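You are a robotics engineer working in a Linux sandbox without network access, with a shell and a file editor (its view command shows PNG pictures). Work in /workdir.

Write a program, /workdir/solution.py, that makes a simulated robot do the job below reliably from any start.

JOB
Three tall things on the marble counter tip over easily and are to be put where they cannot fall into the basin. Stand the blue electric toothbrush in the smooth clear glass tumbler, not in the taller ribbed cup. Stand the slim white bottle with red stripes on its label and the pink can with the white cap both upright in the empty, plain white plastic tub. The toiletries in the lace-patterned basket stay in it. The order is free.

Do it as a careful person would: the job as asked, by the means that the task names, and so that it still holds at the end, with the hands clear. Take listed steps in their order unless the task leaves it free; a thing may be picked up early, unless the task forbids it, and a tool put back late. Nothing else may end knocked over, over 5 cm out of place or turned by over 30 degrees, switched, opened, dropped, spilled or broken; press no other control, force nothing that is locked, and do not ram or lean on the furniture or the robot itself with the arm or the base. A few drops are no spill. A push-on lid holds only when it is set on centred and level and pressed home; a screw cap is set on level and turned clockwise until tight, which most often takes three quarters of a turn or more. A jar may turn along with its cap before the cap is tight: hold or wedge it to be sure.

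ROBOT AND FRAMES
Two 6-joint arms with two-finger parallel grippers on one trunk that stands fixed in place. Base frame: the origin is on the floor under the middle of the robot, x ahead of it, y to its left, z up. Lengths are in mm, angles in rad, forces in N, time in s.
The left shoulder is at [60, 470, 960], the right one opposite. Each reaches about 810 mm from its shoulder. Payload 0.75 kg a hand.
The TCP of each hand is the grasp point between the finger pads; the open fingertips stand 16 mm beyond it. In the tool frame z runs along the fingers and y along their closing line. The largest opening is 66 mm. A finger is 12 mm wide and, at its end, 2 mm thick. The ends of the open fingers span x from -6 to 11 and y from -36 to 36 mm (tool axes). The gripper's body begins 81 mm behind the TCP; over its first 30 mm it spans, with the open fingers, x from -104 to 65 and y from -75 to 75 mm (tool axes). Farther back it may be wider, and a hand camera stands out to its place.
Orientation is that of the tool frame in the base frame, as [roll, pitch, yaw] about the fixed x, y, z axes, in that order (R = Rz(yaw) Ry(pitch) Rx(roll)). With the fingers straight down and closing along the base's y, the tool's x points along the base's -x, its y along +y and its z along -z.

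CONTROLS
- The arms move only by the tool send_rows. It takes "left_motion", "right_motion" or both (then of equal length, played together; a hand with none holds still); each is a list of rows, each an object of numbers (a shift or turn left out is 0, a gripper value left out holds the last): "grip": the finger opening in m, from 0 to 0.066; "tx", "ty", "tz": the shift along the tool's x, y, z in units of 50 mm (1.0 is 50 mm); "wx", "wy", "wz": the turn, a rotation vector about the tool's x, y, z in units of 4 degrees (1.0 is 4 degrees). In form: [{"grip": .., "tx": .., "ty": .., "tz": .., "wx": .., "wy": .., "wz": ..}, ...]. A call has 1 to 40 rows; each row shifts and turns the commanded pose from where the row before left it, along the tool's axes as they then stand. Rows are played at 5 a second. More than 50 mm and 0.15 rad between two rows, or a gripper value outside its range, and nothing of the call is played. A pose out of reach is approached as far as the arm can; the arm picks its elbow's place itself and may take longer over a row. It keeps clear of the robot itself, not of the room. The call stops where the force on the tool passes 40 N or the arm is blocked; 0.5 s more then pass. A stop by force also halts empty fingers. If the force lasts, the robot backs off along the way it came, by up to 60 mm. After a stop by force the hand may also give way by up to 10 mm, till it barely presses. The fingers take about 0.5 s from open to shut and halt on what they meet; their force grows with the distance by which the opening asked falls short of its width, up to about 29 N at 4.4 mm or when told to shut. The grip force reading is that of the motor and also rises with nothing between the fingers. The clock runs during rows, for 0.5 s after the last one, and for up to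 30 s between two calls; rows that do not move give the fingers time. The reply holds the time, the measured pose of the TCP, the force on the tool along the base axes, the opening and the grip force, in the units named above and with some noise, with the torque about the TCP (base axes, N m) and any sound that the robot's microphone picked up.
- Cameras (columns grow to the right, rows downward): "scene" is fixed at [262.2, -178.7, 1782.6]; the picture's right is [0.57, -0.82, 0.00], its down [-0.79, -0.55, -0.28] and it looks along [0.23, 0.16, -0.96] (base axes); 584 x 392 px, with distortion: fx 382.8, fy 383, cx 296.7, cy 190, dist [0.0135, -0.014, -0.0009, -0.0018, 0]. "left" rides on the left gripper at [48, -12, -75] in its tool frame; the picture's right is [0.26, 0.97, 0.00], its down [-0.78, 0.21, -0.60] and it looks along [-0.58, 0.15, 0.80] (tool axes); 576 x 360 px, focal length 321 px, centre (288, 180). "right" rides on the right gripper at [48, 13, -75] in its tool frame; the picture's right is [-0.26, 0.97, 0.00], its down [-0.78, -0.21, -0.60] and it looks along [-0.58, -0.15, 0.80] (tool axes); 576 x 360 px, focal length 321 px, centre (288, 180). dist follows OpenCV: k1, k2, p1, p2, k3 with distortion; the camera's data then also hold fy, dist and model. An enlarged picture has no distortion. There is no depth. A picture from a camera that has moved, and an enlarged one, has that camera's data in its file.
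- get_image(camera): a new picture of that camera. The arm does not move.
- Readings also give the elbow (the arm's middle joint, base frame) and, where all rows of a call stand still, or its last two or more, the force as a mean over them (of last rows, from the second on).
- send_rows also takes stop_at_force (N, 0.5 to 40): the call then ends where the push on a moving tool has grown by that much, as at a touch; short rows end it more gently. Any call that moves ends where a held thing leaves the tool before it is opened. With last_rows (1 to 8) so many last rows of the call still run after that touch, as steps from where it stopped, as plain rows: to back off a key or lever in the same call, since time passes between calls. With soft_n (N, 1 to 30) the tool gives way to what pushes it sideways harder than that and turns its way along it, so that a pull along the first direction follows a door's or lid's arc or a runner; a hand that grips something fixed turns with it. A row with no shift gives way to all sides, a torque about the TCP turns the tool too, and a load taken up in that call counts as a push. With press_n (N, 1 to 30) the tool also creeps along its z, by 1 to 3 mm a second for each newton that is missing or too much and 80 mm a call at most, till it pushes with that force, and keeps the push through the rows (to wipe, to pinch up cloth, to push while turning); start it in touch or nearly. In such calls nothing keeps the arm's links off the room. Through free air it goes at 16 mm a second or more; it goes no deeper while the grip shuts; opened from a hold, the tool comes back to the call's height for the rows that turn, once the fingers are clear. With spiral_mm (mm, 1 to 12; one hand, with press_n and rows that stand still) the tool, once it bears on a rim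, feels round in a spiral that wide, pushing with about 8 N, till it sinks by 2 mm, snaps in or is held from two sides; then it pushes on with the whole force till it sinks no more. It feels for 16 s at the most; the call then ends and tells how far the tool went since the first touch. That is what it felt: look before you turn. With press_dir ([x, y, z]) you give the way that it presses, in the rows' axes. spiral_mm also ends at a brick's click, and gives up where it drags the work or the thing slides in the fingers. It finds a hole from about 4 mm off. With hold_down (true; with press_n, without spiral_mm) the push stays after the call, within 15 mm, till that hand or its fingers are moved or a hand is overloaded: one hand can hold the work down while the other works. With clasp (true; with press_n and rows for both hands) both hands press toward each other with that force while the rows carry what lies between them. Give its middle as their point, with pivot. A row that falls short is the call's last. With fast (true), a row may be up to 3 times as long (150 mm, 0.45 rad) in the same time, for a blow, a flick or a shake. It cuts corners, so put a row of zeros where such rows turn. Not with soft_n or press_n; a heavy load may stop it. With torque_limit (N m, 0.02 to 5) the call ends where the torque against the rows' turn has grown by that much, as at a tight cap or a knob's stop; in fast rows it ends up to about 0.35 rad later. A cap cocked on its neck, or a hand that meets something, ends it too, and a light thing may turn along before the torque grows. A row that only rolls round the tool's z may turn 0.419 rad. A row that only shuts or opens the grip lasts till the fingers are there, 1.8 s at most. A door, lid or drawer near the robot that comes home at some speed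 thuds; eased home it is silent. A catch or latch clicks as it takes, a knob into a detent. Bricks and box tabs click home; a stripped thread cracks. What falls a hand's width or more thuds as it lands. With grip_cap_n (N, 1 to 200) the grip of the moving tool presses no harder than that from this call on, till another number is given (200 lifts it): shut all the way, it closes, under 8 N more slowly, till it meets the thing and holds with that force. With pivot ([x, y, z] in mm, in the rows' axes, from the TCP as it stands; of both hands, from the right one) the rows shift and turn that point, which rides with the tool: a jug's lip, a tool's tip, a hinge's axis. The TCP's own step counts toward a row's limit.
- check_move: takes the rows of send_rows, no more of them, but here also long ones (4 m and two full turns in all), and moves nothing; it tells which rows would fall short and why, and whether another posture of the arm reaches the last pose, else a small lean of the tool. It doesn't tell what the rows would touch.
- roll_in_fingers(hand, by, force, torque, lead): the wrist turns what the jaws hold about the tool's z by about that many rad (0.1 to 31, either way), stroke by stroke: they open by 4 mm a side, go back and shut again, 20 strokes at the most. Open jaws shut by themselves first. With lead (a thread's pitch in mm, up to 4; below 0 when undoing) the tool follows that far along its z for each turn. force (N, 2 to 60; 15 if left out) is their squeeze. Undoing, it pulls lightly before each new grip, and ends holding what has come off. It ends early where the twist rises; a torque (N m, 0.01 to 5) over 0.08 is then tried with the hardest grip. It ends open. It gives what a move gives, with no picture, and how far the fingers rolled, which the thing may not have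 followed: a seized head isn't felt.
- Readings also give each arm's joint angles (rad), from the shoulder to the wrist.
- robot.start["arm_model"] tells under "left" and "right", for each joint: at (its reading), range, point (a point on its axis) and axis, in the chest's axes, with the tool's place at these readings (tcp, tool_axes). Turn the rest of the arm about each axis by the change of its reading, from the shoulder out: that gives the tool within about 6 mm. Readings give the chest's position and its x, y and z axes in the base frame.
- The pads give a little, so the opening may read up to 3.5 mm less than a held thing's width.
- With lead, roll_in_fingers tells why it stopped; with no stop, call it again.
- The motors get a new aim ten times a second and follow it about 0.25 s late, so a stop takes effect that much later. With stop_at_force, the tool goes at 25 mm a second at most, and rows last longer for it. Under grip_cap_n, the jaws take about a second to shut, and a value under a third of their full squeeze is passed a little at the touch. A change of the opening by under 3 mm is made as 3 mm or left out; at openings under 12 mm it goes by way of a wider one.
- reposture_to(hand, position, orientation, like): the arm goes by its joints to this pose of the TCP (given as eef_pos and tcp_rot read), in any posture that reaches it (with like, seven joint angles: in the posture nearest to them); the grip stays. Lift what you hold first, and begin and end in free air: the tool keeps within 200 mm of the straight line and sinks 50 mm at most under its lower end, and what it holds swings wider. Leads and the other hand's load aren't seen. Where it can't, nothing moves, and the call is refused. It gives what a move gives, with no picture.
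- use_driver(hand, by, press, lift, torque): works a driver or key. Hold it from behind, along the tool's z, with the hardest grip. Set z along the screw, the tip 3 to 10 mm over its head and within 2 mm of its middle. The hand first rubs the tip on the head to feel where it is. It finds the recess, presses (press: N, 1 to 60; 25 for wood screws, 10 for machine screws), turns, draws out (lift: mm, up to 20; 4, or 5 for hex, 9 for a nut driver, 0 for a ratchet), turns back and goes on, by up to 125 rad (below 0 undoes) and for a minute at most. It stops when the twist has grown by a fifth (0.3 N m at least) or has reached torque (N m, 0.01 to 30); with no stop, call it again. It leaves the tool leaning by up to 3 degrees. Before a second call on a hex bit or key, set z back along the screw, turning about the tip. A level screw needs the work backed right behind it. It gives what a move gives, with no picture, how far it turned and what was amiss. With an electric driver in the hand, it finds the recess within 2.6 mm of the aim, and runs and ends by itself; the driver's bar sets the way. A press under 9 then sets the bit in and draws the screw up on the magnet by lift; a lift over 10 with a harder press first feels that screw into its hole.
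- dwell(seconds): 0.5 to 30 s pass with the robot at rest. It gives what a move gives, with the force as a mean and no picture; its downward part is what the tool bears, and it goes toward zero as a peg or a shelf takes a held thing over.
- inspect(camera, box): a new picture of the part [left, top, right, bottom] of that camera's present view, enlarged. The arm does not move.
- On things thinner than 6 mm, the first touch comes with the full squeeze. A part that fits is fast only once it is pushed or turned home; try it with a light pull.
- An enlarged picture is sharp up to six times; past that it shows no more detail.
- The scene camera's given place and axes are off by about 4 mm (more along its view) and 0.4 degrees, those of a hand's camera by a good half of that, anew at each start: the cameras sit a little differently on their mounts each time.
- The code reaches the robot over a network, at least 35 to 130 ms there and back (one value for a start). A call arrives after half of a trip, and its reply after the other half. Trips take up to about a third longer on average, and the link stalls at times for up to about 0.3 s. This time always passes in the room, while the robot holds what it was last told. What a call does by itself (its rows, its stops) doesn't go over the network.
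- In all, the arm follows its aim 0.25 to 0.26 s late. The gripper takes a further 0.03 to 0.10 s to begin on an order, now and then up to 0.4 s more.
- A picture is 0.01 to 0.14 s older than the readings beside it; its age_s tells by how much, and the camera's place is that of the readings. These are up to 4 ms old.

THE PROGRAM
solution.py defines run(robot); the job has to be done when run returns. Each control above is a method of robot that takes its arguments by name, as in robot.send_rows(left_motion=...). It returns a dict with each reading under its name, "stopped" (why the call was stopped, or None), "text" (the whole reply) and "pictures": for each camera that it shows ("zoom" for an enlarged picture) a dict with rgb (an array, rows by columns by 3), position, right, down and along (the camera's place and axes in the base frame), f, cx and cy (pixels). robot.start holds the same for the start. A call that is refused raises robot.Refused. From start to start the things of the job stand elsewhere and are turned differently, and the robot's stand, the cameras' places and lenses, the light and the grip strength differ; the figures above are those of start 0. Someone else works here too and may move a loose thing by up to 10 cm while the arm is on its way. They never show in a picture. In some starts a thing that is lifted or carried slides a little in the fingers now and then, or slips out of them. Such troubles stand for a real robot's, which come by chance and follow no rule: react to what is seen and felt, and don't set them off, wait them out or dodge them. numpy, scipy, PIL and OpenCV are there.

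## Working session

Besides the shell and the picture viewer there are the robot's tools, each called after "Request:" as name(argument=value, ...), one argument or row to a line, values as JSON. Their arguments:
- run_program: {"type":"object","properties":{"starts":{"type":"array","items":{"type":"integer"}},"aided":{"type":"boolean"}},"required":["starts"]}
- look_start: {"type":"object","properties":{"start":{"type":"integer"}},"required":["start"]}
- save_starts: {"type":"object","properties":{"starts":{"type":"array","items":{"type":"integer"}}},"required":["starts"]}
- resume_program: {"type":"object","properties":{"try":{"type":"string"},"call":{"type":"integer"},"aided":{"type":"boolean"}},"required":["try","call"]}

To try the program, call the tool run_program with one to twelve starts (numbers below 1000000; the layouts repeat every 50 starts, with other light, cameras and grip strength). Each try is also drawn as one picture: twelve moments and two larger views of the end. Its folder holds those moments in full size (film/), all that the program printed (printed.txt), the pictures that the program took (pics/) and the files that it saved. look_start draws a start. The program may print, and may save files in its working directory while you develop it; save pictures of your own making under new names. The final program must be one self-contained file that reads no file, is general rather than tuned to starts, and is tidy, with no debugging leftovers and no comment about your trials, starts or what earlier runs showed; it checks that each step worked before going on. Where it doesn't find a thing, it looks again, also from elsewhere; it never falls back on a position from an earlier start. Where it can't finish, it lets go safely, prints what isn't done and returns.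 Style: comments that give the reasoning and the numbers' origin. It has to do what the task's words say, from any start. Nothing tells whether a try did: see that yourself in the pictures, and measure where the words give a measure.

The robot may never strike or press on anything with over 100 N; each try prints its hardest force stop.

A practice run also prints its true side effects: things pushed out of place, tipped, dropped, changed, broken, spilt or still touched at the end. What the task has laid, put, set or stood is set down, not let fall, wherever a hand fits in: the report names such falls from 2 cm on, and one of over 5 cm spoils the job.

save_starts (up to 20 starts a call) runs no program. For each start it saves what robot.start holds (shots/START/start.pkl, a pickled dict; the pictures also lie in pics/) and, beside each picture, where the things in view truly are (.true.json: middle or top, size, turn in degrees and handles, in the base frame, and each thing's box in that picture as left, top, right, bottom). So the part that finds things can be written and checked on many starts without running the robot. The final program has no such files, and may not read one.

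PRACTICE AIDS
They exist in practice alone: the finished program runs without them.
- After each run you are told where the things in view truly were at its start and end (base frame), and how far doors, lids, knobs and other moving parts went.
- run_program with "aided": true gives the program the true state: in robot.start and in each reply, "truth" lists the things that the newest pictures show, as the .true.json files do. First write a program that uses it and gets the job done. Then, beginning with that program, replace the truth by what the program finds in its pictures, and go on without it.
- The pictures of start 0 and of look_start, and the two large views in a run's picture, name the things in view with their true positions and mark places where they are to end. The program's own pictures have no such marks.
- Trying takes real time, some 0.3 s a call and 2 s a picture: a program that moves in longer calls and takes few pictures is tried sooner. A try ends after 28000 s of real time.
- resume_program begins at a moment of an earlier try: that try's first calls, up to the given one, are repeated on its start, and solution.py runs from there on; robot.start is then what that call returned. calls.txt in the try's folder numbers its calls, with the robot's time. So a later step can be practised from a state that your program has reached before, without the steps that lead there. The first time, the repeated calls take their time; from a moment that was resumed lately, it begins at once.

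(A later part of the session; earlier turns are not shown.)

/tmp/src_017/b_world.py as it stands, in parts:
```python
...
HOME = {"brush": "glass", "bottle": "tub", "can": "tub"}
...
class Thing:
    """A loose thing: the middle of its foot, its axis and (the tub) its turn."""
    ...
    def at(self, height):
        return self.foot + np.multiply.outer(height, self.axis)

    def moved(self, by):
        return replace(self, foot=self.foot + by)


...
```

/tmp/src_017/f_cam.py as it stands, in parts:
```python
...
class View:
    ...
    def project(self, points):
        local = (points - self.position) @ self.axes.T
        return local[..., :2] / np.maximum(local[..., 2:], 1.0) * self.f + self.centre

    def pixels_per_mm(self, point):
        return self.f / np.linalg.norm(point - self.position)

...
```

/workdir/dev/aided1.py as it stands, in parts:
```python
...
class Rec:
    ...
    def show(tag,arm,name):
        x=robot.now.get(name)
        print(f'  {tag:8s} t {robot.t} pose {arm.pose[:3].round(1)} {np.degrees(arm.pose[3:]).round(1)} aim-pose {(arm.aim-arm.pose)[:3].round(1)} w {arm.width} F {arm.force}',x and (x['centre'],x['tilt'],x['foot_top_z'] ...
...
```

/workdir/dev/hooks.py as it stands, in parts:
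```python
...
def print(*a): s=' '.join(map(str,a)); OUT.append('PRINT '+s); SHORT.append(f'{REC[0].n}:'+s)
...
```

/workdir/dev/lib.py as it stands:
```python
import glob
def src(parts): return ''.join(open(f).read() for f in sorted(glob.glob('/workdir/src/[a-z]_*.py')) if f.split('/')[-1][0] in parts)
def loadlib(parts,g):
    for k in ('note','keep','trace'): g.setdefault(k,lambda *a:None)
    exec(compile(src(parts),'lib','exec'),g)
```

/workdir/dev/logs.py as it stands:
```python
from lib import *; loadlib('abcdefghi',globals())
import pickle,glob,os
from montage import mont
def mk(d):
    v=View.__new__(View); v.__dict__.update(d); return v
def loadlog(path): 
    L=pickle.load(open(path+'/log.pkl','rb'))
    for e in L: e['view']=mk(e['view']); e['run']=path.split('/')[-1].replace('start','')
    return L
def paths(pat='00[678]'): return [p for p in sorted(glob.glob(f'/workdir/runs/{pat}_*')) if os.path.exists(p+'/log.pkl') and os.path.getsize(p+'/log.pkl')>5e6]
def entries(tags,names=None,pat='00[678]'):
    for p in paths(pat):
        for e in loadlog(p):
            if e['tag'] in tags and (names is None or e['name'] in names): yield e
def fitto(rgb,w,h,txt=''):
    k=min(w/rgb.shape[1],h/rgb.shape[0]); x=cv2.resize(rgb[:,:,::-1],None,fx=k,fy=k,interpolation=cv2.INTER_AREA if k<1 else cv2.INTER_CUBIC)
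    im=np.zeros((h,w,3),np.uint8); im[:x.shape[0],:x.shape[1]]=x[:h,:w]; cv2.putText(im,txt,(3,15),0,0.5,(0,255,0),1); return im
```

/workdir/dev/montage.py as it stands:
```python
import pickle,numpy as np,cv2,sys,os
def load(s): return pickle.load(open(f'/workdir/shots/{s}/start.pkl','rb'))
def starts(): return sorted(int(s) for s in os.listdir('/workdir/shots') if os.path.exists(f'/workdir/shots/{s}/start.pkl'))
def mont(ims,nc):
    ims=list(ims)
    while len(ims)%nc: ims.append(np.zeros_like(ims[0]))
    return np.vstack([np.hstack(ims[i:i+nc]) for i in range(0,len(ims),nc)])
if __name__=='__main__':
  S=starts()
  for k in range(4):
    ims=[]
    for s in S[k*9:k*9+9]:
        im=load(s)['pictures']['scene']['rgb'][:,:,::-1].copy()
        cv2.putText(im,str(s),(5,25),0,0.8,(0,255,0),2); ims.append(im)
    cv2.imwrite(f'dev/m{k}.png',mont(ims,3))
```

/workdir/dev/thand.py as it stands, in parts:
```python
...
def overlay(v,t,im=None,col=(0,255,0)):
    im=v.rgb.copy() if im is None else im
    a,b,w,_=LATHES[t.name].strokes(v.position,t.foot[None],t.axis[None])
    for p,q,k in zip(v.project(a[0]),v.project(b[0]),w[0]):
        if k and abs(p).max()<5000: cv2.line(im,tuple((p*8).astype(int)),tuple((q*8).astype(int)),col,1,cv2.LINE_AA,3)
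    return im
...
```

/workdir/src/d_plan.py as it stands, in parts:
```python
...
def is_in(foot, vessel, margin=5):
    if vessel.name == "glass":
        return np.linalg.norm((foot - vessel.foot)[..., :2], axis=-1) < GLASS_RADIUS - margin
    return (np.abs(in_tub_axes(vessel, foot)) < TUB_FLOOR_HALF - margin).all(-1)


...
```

View /tmp/show.png

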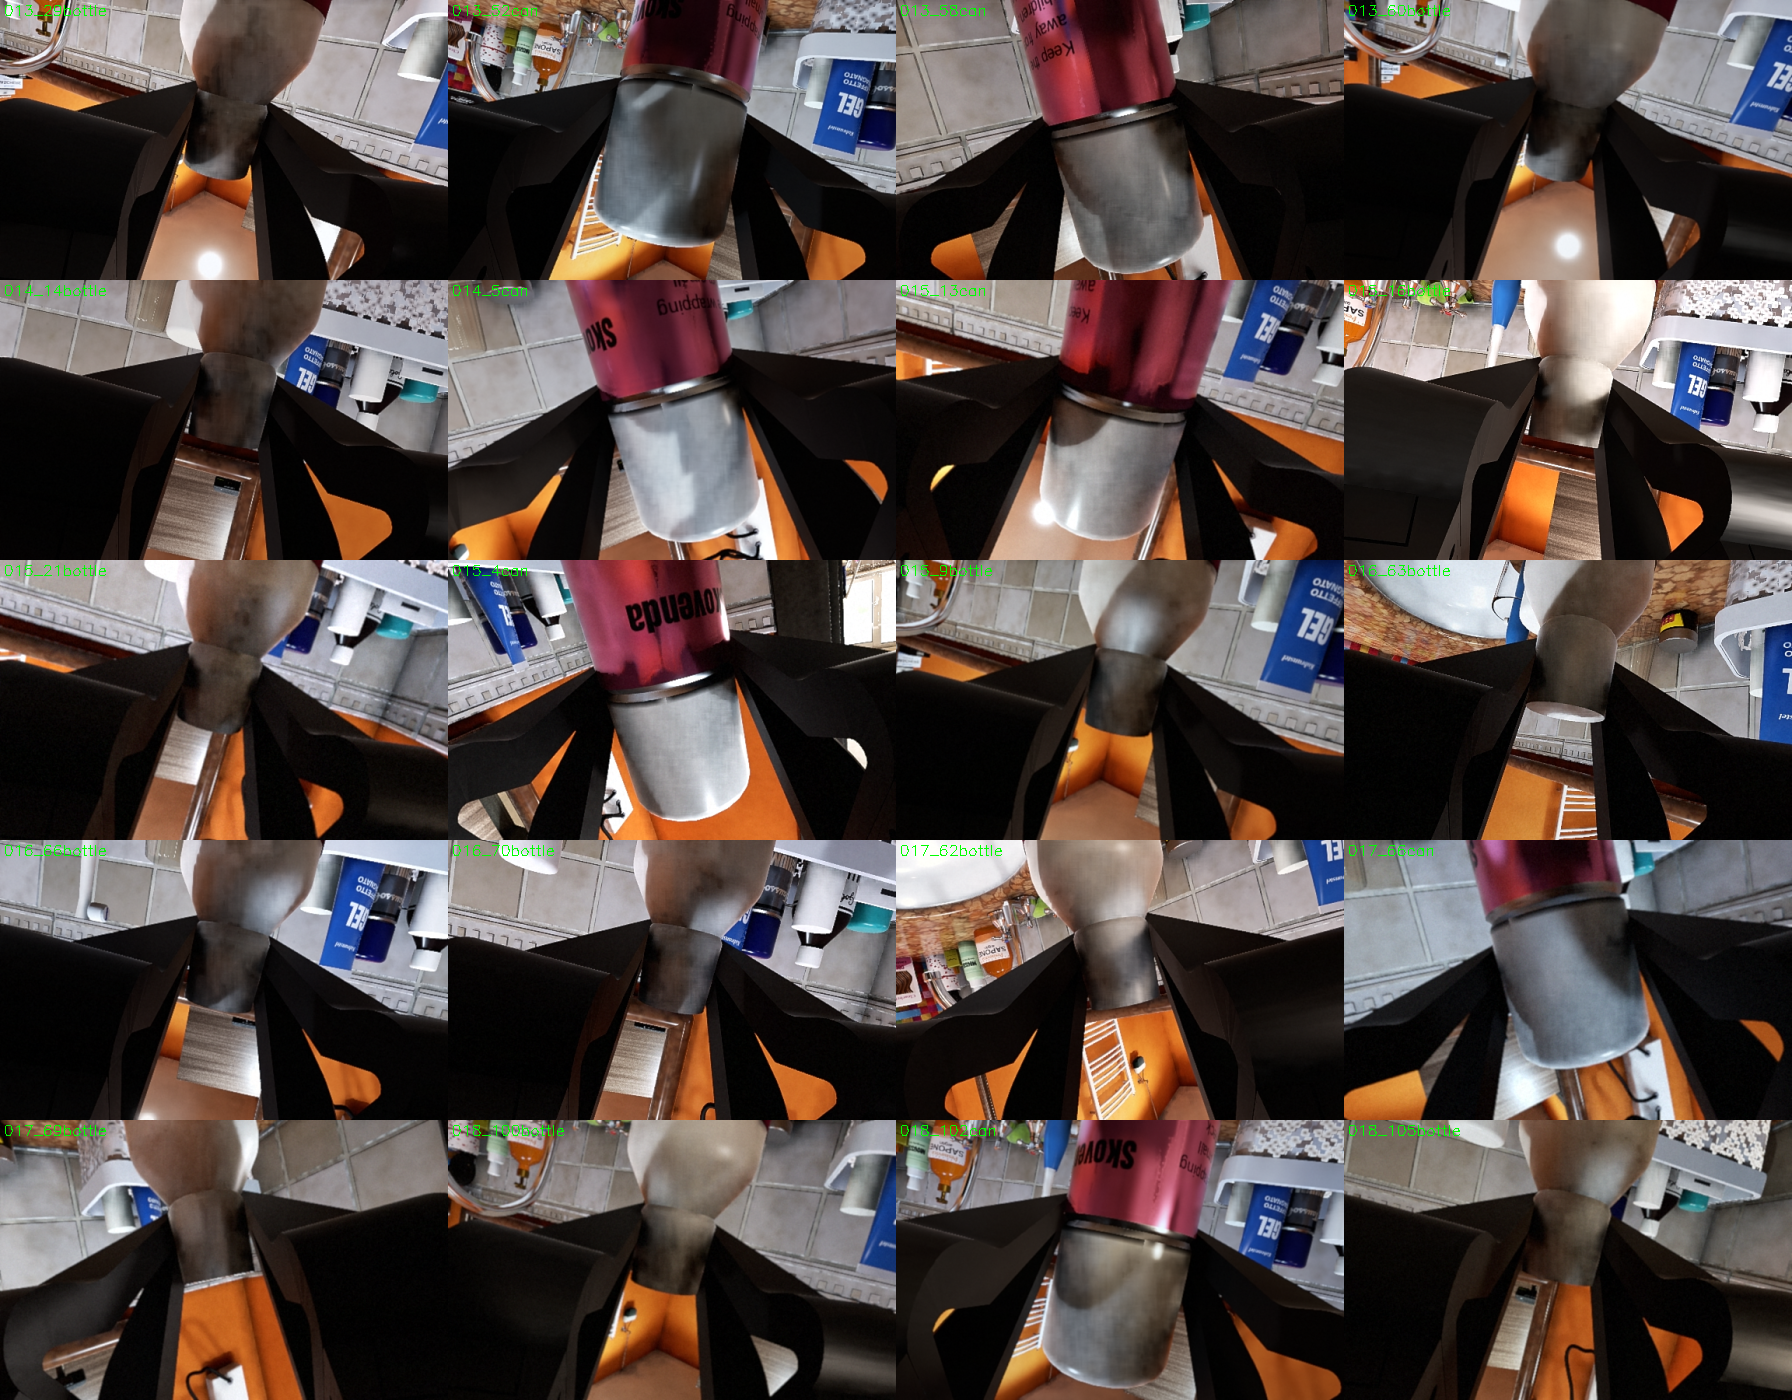

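```bash
cd /workdir/dev && cat > thov2.py <<'EOF'
from logs import *
from thand import overlay
H=[]
for p in paths('01[1-8]'):
    if p.split('/')[-1] in ('016_start61','017_start61','017_start68','017_start71'): continue
    L=loadlog(p)
    for i,e in enumerate(L[:-1]):
        if e['tag']=='hover_scene' and L[i-1]['tag']=='held' and 'tub' in e['things'] and L[i+1]['tag']=='sight':
            T=e['truth'][e['name']]; c=np.array(T['centre']); ves=Thing(*e['things'][HOME[e['name']]])
            if is_in(c,ves,-15) and T['foot_top_z'][0]>975 and e['name'] in e['now']:
                H.append({**e,'held':L[i-1]['seen'],'view':{k:e['view'].__dict__[k] for k in ('rgb','position','axes','f','centre','size')}})
pickle.dump(H,open('/tmp/hover.pkl','wb')); print(len(H))
ims=[]
for e in H[::max(1,len(H)//24)][:24]:
    v=mk(e['view']); t=Thing(*e['held']).moved(-e['error']); im=v.rgb.copy(); overlay(v,t,im)
    cc=v.project(t.at(90)).astype(int); h=int(110*v.pixels_per_mm(t.foot))
    a=np.pad(im,((h,h),(h,h),(0,0)))[cc[1]:cc[1]+2*h,cc[0]:cc[0]+2*h]
    ims.append(fitto(a,300,300,e['run']+e['name']))
cv2.imwrite('/tmp/show.png',mont(ims,6))
EOF
time python thov2.py
```

```text
166
real	0m3.158s
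user	0m1.310s
sys	0m1.038s
```

View /tmp/show.png

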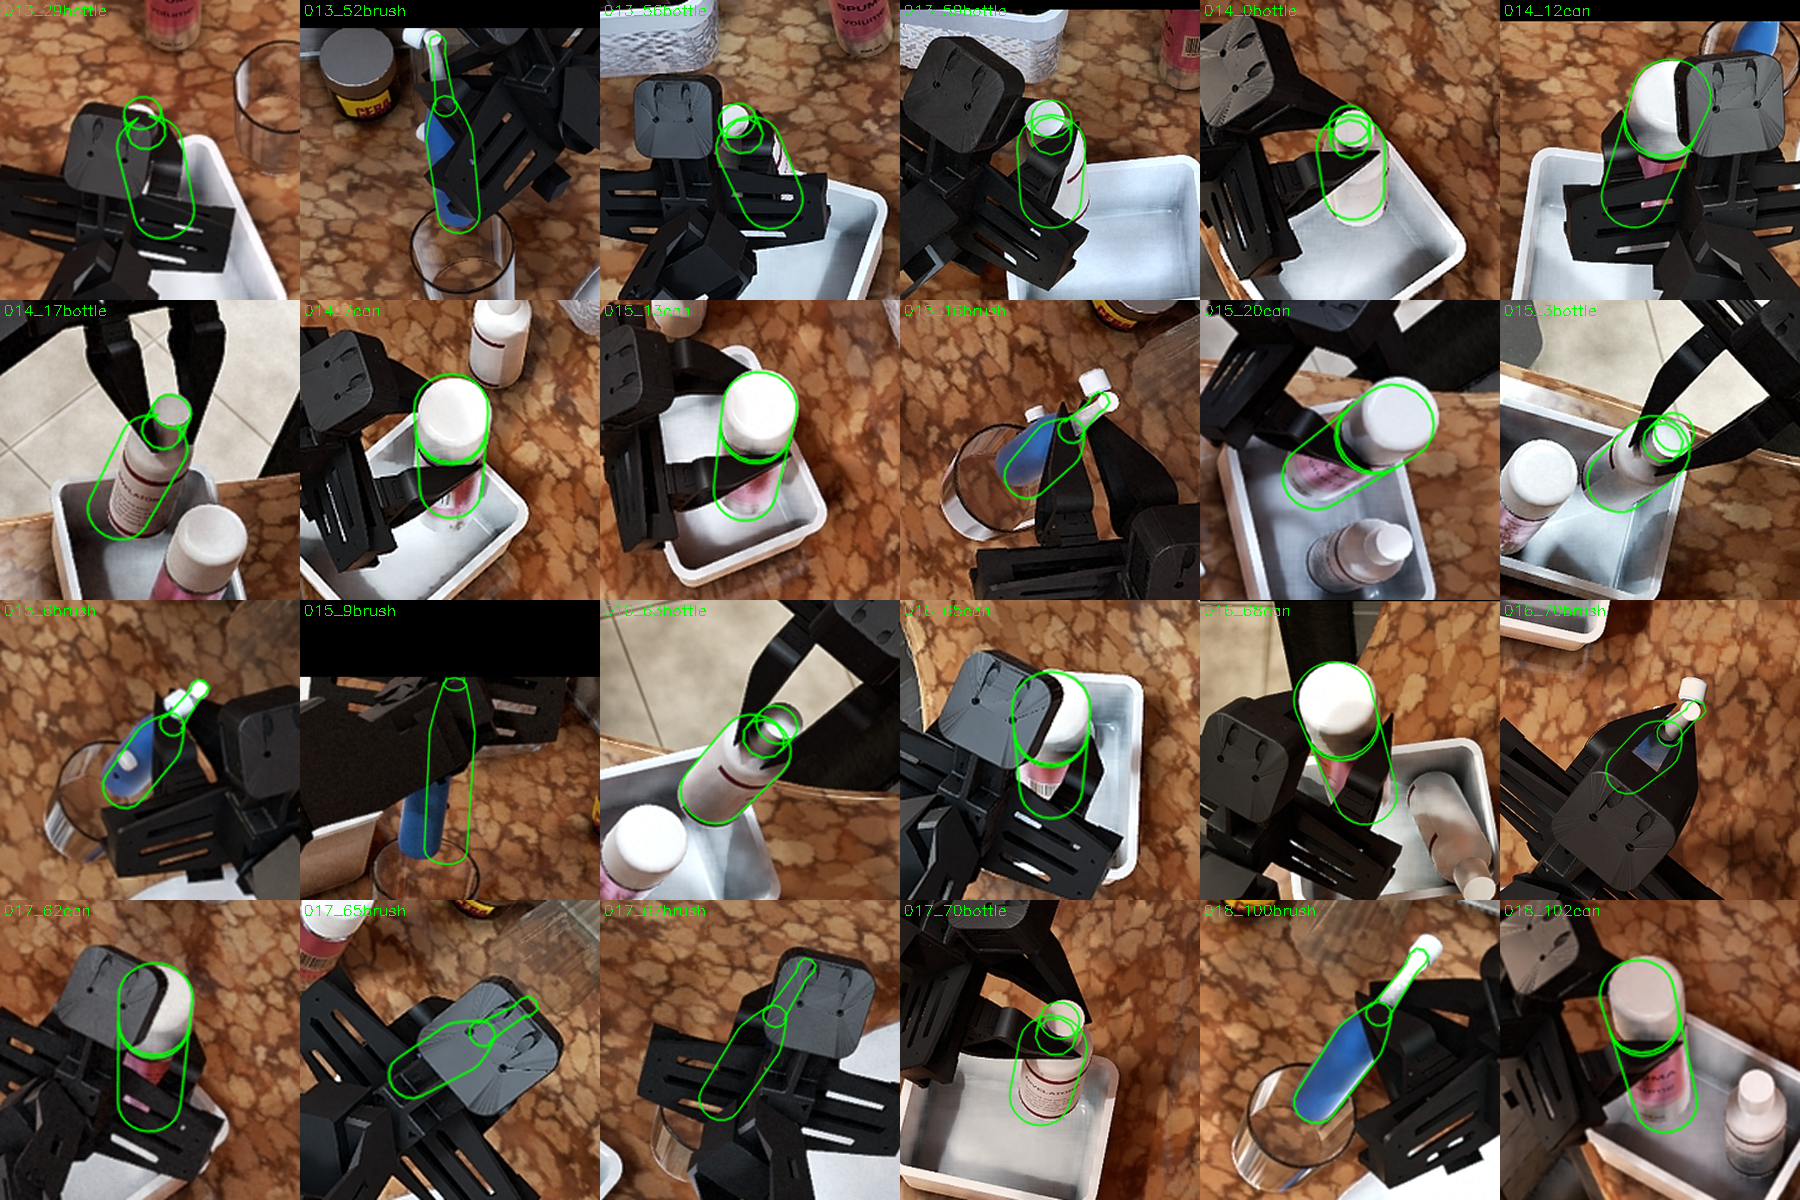

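```bash
cd /workdir; wc -l src/*.py; cat dev/build.py; cat src/a_head.py src/b_world.py src/c_arm.py
```

```text
   54 src/a_head.py
  162 src/b_world.py
  178 src/c_arm.py
  221 src/d_plan.py
  100 src/e_drive.py
  107 src/f_cam.py
  189 src/g_fit.py
   45 src/h_hand.py
  334 src/i_scene.py
  492 src/k_work.py
 1882 total
import sys,glob,re
s=''.join(open(f).read() for f in sorted(glob.glob('/workdir/src/[a-z]_*.py')))
if sys.argv[1]=='final':
    s=re.sub(r'(?m)^ *(note|keep|trace)\(.*\n','',s)
    s=s.replace('except Trouble as trouble:\n            self.give_up','except Trouble:\n            self.give_up')
else:
    s+=open('/workdir/dev/hooks.py').read()
    for extra in sys.argv[2:]: s+=open('/workdir/dev/'+extra).read()
compile(s,'solution.py','exec')
open('/workdir/solution.py','w').write(s); print(len(s.splitlines()),'lines')
"""Stand the toothbrush in the tumbler, and the bottle and the can in the tub.

Lengths are in mm, angles in rad, all in the robot's base frame.
"""
import itertools
from dataclasses import dataclass, replace
from functools import cached_property, lru_cache

import cv2
import numpy as np
from scipy.spatial.transform import Rotation

UP = np.array([0.0, 0.0, 1.0])
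COUNTER = 895.0  # height of the marble top


class Trouble(Exception):
    """A step did not work; the caller looks again and decides how to go on."""


class Stopped(Trouble):
    """The robot cut a move short."""


class Unseen(Trouble):
    """A hand's camera does not show a thing where it should be."""


def unit(v):
    return v / np.linalg.norm(v, axis=-1, keepdims=True)


def heading(angle):
    return np.stack([np.cos(angle), np.sin(angle), np.zeros_like(angle)], -1)


def turned(vector, angle):
    """A vector turned about the vertical."""
    return Rotation.from_rotvec(angle * UP).apply(vector)


def ramp(value, low, high):
    return np.clip((value - low) / (high - low), 0, 1)


def grid(*ranges):
    """All combinations of the values, one to a row."""
    return np.stack(np.meshgrid(*ranges, indexing="ij"), -1).reshape(-1, len(ranges)).astype(float)


def wrap(angle):
    return (angle + np.pi) % (2 * np.pi) - np.pi


# ---------------------------------------------------------------------------
# The things and the room. All sizes were measured in enlarged pictures.
# ---------------------------------------------------------------------------

# Outlines of the three tall things, as (height over the foot, radius).
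PROFILE = {
    "brush": np.array([(0, 15), (106, 15), (123, 12.2), (146, 7.3), (146.5, 6.1), (172, 4.7),
                       (203, 3.6), (215, 4.8)]),
    "bottle": np.array([(0, 22), (99, 22), (103, 20.1), (116, 12.7), (142, 12.2)]),
    "can": np.array([(0, 22.7), (176, 22.7), (178.8, 21.5), (180, 18.7)]),
}
# Their colours as (up to this height, colour). The bottle's upper red stripe counts as pink;
# the can's foot and collar are bare metal and mirror what is round them.
WHITE, PINK, BLUE, BARE = range(4)
PAINT = {"brush": ((146, BLUE), (215, WHITE)),
         "bottle": ((81, WHITE), (87, PINK), (142, WHITE)),
         "can": ((35, BARE), (133, PINK), (138, BARE), (180, WHITE))}
# Lines that run round them, as (height, weight). They are short, but little else tells
# height and distance, so they count more than the outline.
SEAMS = {"brush": ((146, 3),), "bottle": ((116, 3), (142, 2)), "can": ((133, 1.5), (138, 1.5))}
PLAIN_FROM = {"brush": 100, "bottle": 99, "can": 139}  # above this there is no print or button
BALANCE = {"brush": 71.0, "bottle": 60.0, "can": 90.0}  # middle of the outline's volume
# How far each can slide down in the fingers till the pads' lower edges reach its top.
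SLIDE_ROOM = {"brush": 55.0, "bottle": 30.0, "can": 50.0}
HOME = {"brush": "glass", "bottle": "tub", "can": "tub"}
FLOOR = {"glass": 12.0, "tub": 4.0}  # inner floor over the counter
RIM = {"glass": 92.0, "tub": 78.0}
GLASS_RADIUS = 38.5  # middle of the tumbler's rim
TUB_HALF = np.array([62.2, 79.6])  # outer edge of the tub's lip
TUB_CORNER = 14.0
TUB_FLOOR_HALF = np.array([49.0, 66.5])
# The marble's edge along the back wall, the side wall and the front, and the basin in it.
# Like the fixtures below, they are given for the room in its middle place.
MARBLE_EDGE = np.array([(843, -700), (843, 319), (500, 319), (487, 270), (458, 180), (432, 130),
                        (400, 85), (352, 0), (298, -100), (262, -200), (249, -300), (246, -700)])
BASIN, BASIN_HALF = np.array([509.0, -466.0]), np.array([174.0, 223.0])


def radius_at(name, height):
    return np.interp(height, *PROFILE[name].T)


def length_of(name):
    return PROFILE[name][-1, 0]


@dataclass
class Grip:
    """Where a thing is held, and how wide the fingers open before and after."""
    height: float  # over its foot
    depth: float  # of the TCP beyond its axis
    opening: float
    release: float


OPEN = 66.0
# A standing thing is held high up, so that it hangs plumb and the hand stays over the rims:
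# the brush by its neck (far from its button at 90, and well within the pads), the others by
# their caps. Beside the can, the fingers leave the bottle with no more room than they need.
GRIP = {"brush": Grip(160, 3, OPEN, OPEN), "bottle": Grip(127, 0, OPEN, 57),
        "can": Grip(140, 0, OPEN, OPEN)}
# A fallen one is held where there is room, at best at its middle. For the marble's sake,
# the fingers stay 7 mm short and open by 9 mm a side.
FALLEN_GRIPS = {name: [Grip(h, -7, *[2 * radius_at(name, h) + 18] * 2) for h in heights]
                for name, heights in (("brush", (55, 128)), ("bottle", (60, 35, 85, 127)),
                                      ("can", (90, 60, 30, 115, 145)))}


@dataclass
class Thing:
    """A loose thing: the middle of its foot, its axis and (the tub) its turn."""
    name: str
    foot: np.ndarray
    axis: np.ndarray
    yaw: float = 0.0

    @property
    def upright(self):
        return self.axis[2] > 0.98

    @property
    def bottom(self):
        """The height of a tall thing's lowest point."""
        return self.foot[2] - radius_at(self.name, 0) * np.hypot(*self.axis[:2])

    def at(self, height):
        return self.foot + np.multiply.outer(height, self.axis)

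    def moved(self, by):
        return replace(self, foot=self.foot + by)


def prism(x, y, top, half=(0, 0), yaw=0.0, radius=0.0, wall=0.0):
    """An upright solid: a rectangle grown by radius; with wall, only its shell."""
    return (x, y, COUNTER + top, half[0], half[1], yaw, radius, wall)


def fixtures(shift, walls=True):
    """What stands fixed round the work, given the room's shift against the robot."""
    solids = np.array([
        prism(1330, 0, 2000, half=(500, 2000)),  # back wall with the mirror's frame
        prism(838, 825, 2000, half=(500, 500)),  # door post
        prism(930, 813, 2000, half=(500, 500)),  # tiled side wall
    ] * walls + [
        prism(750, 142, 128, half=(55, 130), yaw=-0.12, radius=16),  # basket
        prism(768, 125, 215, half=(5, 95), yaw=-0.12, radius=28),  # its back row
        prism(712, 64, 237, half=(28, 0), yaw=0.79, radius=14),  # gel tube in it
        prism(714, 143, 177, radius=19),  # deodorant in it
        prism(719, 208, 143, half=(0, 30), yaw=-0.09, radius=10),  # floss card in it
        prism(804, -105, 56, radius=31),  # wax tin
        prism(794, -188, 125, radius=43),  # ribbed cup
        prism(752, -490, 85, half=(0, 105), radius=42),  # taps
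        prism(640, -493, 300, half=(120, 0), radius=16),  # spout
    ])
    solids[:, :2] += shift
    return solids


def solids_of(thing):
    """Prisms that enclose a loose thing."""
    x, y, z = thing.foot
    if thing.name == "glass":
        return [prism(x, y, RIM["glass"], radius=GLASS_RADIUS, wall=2)]
    if thing.name == "tub":
        return [prism(x, y, RIM["tub"], TUB_HALF - TUB_CORNER, thing.yaw, TUB_CORNER - 4, wall=4)]
    # (from, to, radius): the brush's button and head stand out to 23 and 20.
    parts = {"brush": [(0, 100, 23), (100, 140, 15), (140, 195, 8), (195, 215, 20)],
             "bottle": [(0, 108, 22), (108, 142, 13)],
             "can": [(0, 180, 23)]}[thing.name]
    lean = np.hypot(*thing.axis[:2])
    yaw = np.arctan2(thing.axis[1], thing.axis[0])
    solids = []
    for low, high, radius in parts:
        x, y, _ = thing.at((low + high) / 2)
        top = max(thing.at(low)[2], thing.at(high)[2]) + radius * lean - COUNTER
        solids.append(prism(x, y, top, ((high - low) / 2 * lean, 0), yaw, radius))
    return solids


def gather(room, things, without=()):
    loose = [s for t in things.values() if t.name not in without for s in solids_of(t)]
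    return np.vstack([room] + loose)


def gap_to(solids, centres, radii):
    """Least gap between spheres (..., k, 3) and the solids or the counter."""
    c = centres.astype(np.float32)
    gap = c[..., 2] - np.float32(COUNTER)
    for x, y, top, hx, hy, yaw, radius, wall in solids.astype(np.float32):
        dx, dy = c[..., 0] - x, c[..., 1] - y
        u = np.abs(dx * np.cos(yaw) + dy * np.sin(yaw)) - hx
        v = np.abs(dy * np.cos(yaw) - dx * np.sin(yaw)) - hy
        side = np.sqrt(np.maximum(u, 0) ** 2 + np.maximum(v, 0) ** 2) - radius
        side += np.minimum(np.maximum(u, v), 0)
        if wall:
            side = np.abs(side) - wall
        over = c[..., 2] - top
        outside = np.sqrt(np.maximum(side, 0) ** 2 + np.maximum(over, 0) ** 2)
        gap = np.minimum(gap, outside + np.minimum(np.maximum(side, over), 0))
    return (gap - radii).min(-1)


# ---------------------------------------------------------------------------
# The arms. A pose is (x, y, z, yaw, pitch, bank): the fingers point along the
# compass bearing yaw, pitch below level, and their closing line slopes by bank.
# ---------------------------------------------------------------------------

UPPER_ARM, FOREARM, HAND = 305.9, 300.0, 199.7  # from robot.start["arm_model"]
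# From shoulder to wrist. The elbow's friction (3 N m) reads as a force along the arm,
# which passes the robot's 40 N stop when the arm is stretched beyond this.
LONGEST_SPAN = 590.0
SHOULDER = {"left": np.array([60.0, 470.0, 960.0]), "right": np.array([60.0, -470.0, 960.0])}
SIDE = {"left": 1, "right": -1}
# Over the robot's own table, where an arm hides nothing of the counter.
PARK = {side: np.array([125.0, 190.0 * s, 1130.0, -0.9 * s, 1.3, 0.0]) for side, s in SIDE.items()}

# Spheres (x, y, z, radius) in tool axes. A finger's y counts from its inner face.
FINGER = np.array([(2, 2, 12, 5), (-2, 4, 0, 5), (6, 4, 0, 5), (-6, 7, -15, 7), (10, 7, -15, 7),
                   (-9, 11, -32, 9), (13, 11, -32, 9), (-10, 14, -55, 14), (14, 14, -55, 14)])
PALM = np.array([(x, y, -93, 19) for x in (-10, 12) for y in (-58, -30, 0, 30, 58)]
                + [(0, 0, -125, 32), (0, 0, -160, 32), (0, 0, -200, 40),
                   (-45, 0, -125, 18), (-78, 0, -112, 33)])
# Spheres along the forearm, as (distance from the elbow, radius).
FOREARM_SPHERES = np.array([(0, 52), (50, 42), (100, 30), (140, 30), (180, 34), (215, 40),
                            (255, 44)])


def axes_of(pose):
    """The tool's axes as the columns of a matrix, for any stack of poses."""
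    yaw, pitch, bank = pose[..., 3], pose[..., 4, None], pose[..., 5, None]
    ahead, left = heading(yaw), heading(yaw + np.pi / 2)
    over = UP * np.cos(bank) - left * np.sin(bank)
    return np.stack([-ahead * np.sin(pitch) - over * np.cos(pitch),
                     left * np.cos(bank) + UP * np.sin(bank),
                     ahead * np.cos(pitch) - over * np.sin(pitch)], -1)


def pose_of(position, axes, like):
    """The pose for a place and axes, with angles near to those of like."""
    x, y, z = np.moveaxis(axes, -1, 0)
    angles = np.stack([np.arctan2(-y[..., 0], y[..., 1]), np.arctan2(-z[..., 2], -x[..., 2]),
                       np.arcsin(y[..., 2])], -1)
    return np.concatenate([np.broadcast_to(position, angles.shape),
                           like[3:] + wrap(angles - like[3:])], -1)


def shifted(pose, shift):
    return pose + np.concatenate([shift, np.zeros_like(shift)], -1)


def posture(side, pose):
    """Elbow, wrist, the wrist's three angles and how far the joints are from trouble.

    That slack is in mm, an angle counting 100 mm a radian. Trouble is a joint's
    stop, a stretched arm, or a straight wrist, where its two roll axes line up.
    """
    axes = axes_of(pose)
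    wrist = pose[..., :3] - HAND * axes[..., 2]
    out = wrist - SHOULDER[side]
    span = np.linalg.norm(out, axis=-1)
    bearing = np.arctan2(out[..., 1], out[..., 0])
    rise = np.arcsin(out[..., 2] / span) + np.arccos(np.clip(
        (UPPER_ARM ** 2 + span ** 2 - FOREARM ** 2) / (2 * UPPER_ARM * span), -1, 1))
    elbow = SHOULDER[side] + UPPER_ARM * (heading(bearing) * np.cos(rise)[..., None]
                                          + UP * np.sin(rise)[..., None])
    z = unit(wrist - elbow)
    y = heading(bearing + np.pi / 2)
    m = np.stack([np.cross(y, z), y, z], -2) @ axes
    twist = np.arctan2(m[..., 1, 2], m[..., 0, 2])
    bend = np.arccos(np.clip(m[..., 2, 2], -1, 1))
    roll = np.arctan2(m[..., 2, 1], -m[..., 2, 0])
    slack = np.minimum.reduce([
        LONGEST_SPAN - span, span - 220, 100 * (2.2 - rise), 100 * (bend - 0.17),
        100 * (2.15 - bend), 100 * (2.8 - np.abs(twist)), 100 * (3.0 - np.abs(roll))])
    return elbow, wrist, np.stack([twist, bend, roll], -1), slack


def raised(side, pose, height):
    """A pose lifted by height; a nearly stretched arm draws in so as to stretch no more."""
    out = posture(side, pose)[1] - SHOULDER[side]
    span = np.maximum(np.linalg.norm(out, axis=-1, keepdims=True), LONGEST_SPAN - 15)
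    level = out * [1, 1, 0]
    excess = np.linalg.norm(level, axis=-1, keepdims=True) - np.sqrt(span ** 2 - (out[..., 2:] + height) ** 2)
    return shifted(pose, height * UP - np.maximum(excess, 0) * unit(level))


def riding_with(pose, points):
    """Points given in tool axes, in the base frame."""
    return pose[..., None, :3] + points @ np.swapaxes(axes_of(pose), -1, -2)


def arm_spheres(side, pose, opening=OPEN, load=None):
    """Spheres that enclose the arm, its hand and what that holds; and the slack."""
    fingers = [(FINGER + [0, opening / 2, 0, 0]) * [1, s, 1, 1] for s in (1, -1)]
    camera = [(49, -13 * SIDE[side], -83, 17)]
    hand = np.vstack([PALM, camera] + fingers + ([] if load is None else [load]))
    elbow, wrist, _, slack = posture(side, pose)
    share = FOREARM_SPHERES[:, :1] / FOREARM
    forearm = elbow[..., None, :] * (1 - share) + wrist[..., None, :] * share
    centres = np.concatenate([forearm, riding_with(pose, hand[:, :3])], -2)
    return centres, np.concatenate([FOREARM_SPHERES[:, 1], hand[:, 3]]), slack


def load_spheres(held):
    """Spheres round a thing whose foot and axis are given in tool axes."""
    heights = np.arange(18.0, length_of(held.name), 20.0)
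    return np.column_stack([held.at(heights), np.maximum(radius_at(held.name, heights), 12) + 2])


def clearance(side, pose, solids, opening=OPEN, load=None):
    centres, radii, slack = arm_spheres(side, pose, opening, load)
    return gap_to(solids, centres, radii), slack


def load_gap(pose, load, solids):
    return gap_to(solids, riding_with(pose, load[:, :3]), load[:, 3])


def risk(gap, slack):
    """Cost of a pose. The arm is some 5 to 10 mm off its plan, which sets the scale."""
    soft = np.exp(-np.maximum(gap, 0) / 8) + 0.3 * np.exp(-np.maximum(slack, 0) / 8)
    return soft + np.maximum(-gap, 0) / 4 + 3 * (slack < 0) + np.maximum(-slack, 0) / 4


def path_steps(path):
    """Length of each step of a path; a turn counts as the way the wrist goes round."""
    step = np.diff(path, axis=-2)
    return np.sqrt((step[..., :3] ** 2).sum(-1) + ((HAND * step[..., 3:]) ** 2).sum(-1))


def route(side, start, goal, solids, opening=OPEN, load=None, slid=None):
    """A smooth path from start to goal that keeps well clear, and its least gap.

    It is a Bezier curve whose three inner points are found by the cross-entropy
    method. A load that is to end as it began does not tilt on the way; slid is where
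    it would be after a slide, which is kept clear too as far as reach allows.
    """
    rng = np.random.default_rng(0)

    def curves(inner, count):
        t = np.linspace(0, 1, count)[:, None]
        k = np.arange(5)
        weights = np.array([1, 4, 6, 4, 1]) * t ** k * (1 - t) ** (4 - k)
        ends = np.ones(inner.shape[:-2] + (1, 1))
        return weights @ np.concatenate([ends * start, inner, ends * goal], -2)

    def cost(paths):
        steps = path_steps(paths)
        danger = risk(*clearance(side, paths, solids, opening, load))
        if slid is not None:
            danger += 0.3 * ramp(load_gap(paths, slid, solids), 15, -15)
        spin = np.abs(np.diff(posture(side, paths)[2], axis=-2)).max(-1)
        return ((steps + 5) * (0.02 + danger[..., 1:])).sum(-1) + (2 * spin + 10 * spin ** 2).sum(-1)

    line = np.linspace(start, goal, 5)[1:4]
    turning = max(abs(goal[4] - start[4]), abs(goal[5]), abs(start[5])) > 0.3
    free = np.array([1, 1, 1, 1, turning or load is None, turning])
    free = free * min(1.0, 0.3 + path_steps(line).sum() / 150)
    best = None
    for lift, width in ((50, 1.0), (150, 1.6), (0, 2.2)):
        mean = shifted(line, np.tile(lift * UP, (3, 1)))
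        spread = width * np.array([70, 70, 70, 0.35, 0.3, 0.2]) * free * np.ones((3, 1))
        elite = np.array([line, mean])
        for _ in range(9):
            tries = np.concatenate([elite, mean + spread * rng.standard_normal((70, 3, 6))])
            elite = tries[np.argsort(cost(curves(tries, 26)))[:10]]
            mean, spread = elite.mean(0), 0.4 * spread + 0.6 * elite.std(0)
        path = curves(elite[0], 120)
        gap, slack = clearance(side, path, solids, opening, load)
        spin = np.abs(np.diff(posture(side, path)[2], axis=0)).max()
        # The ends are given, so the way between them need be no better than they are.
        sound = slack.min() >= min(0, slack[0], slack[-1]) - 0.5 and spin < 0.5
        least = gap.min() if sound else -np.inf
        if best is None or least > best[1]:
            best = path, least
        if least >= min(20, gap[0] - 3, gap[-1] - 3):
            break
    return best
```

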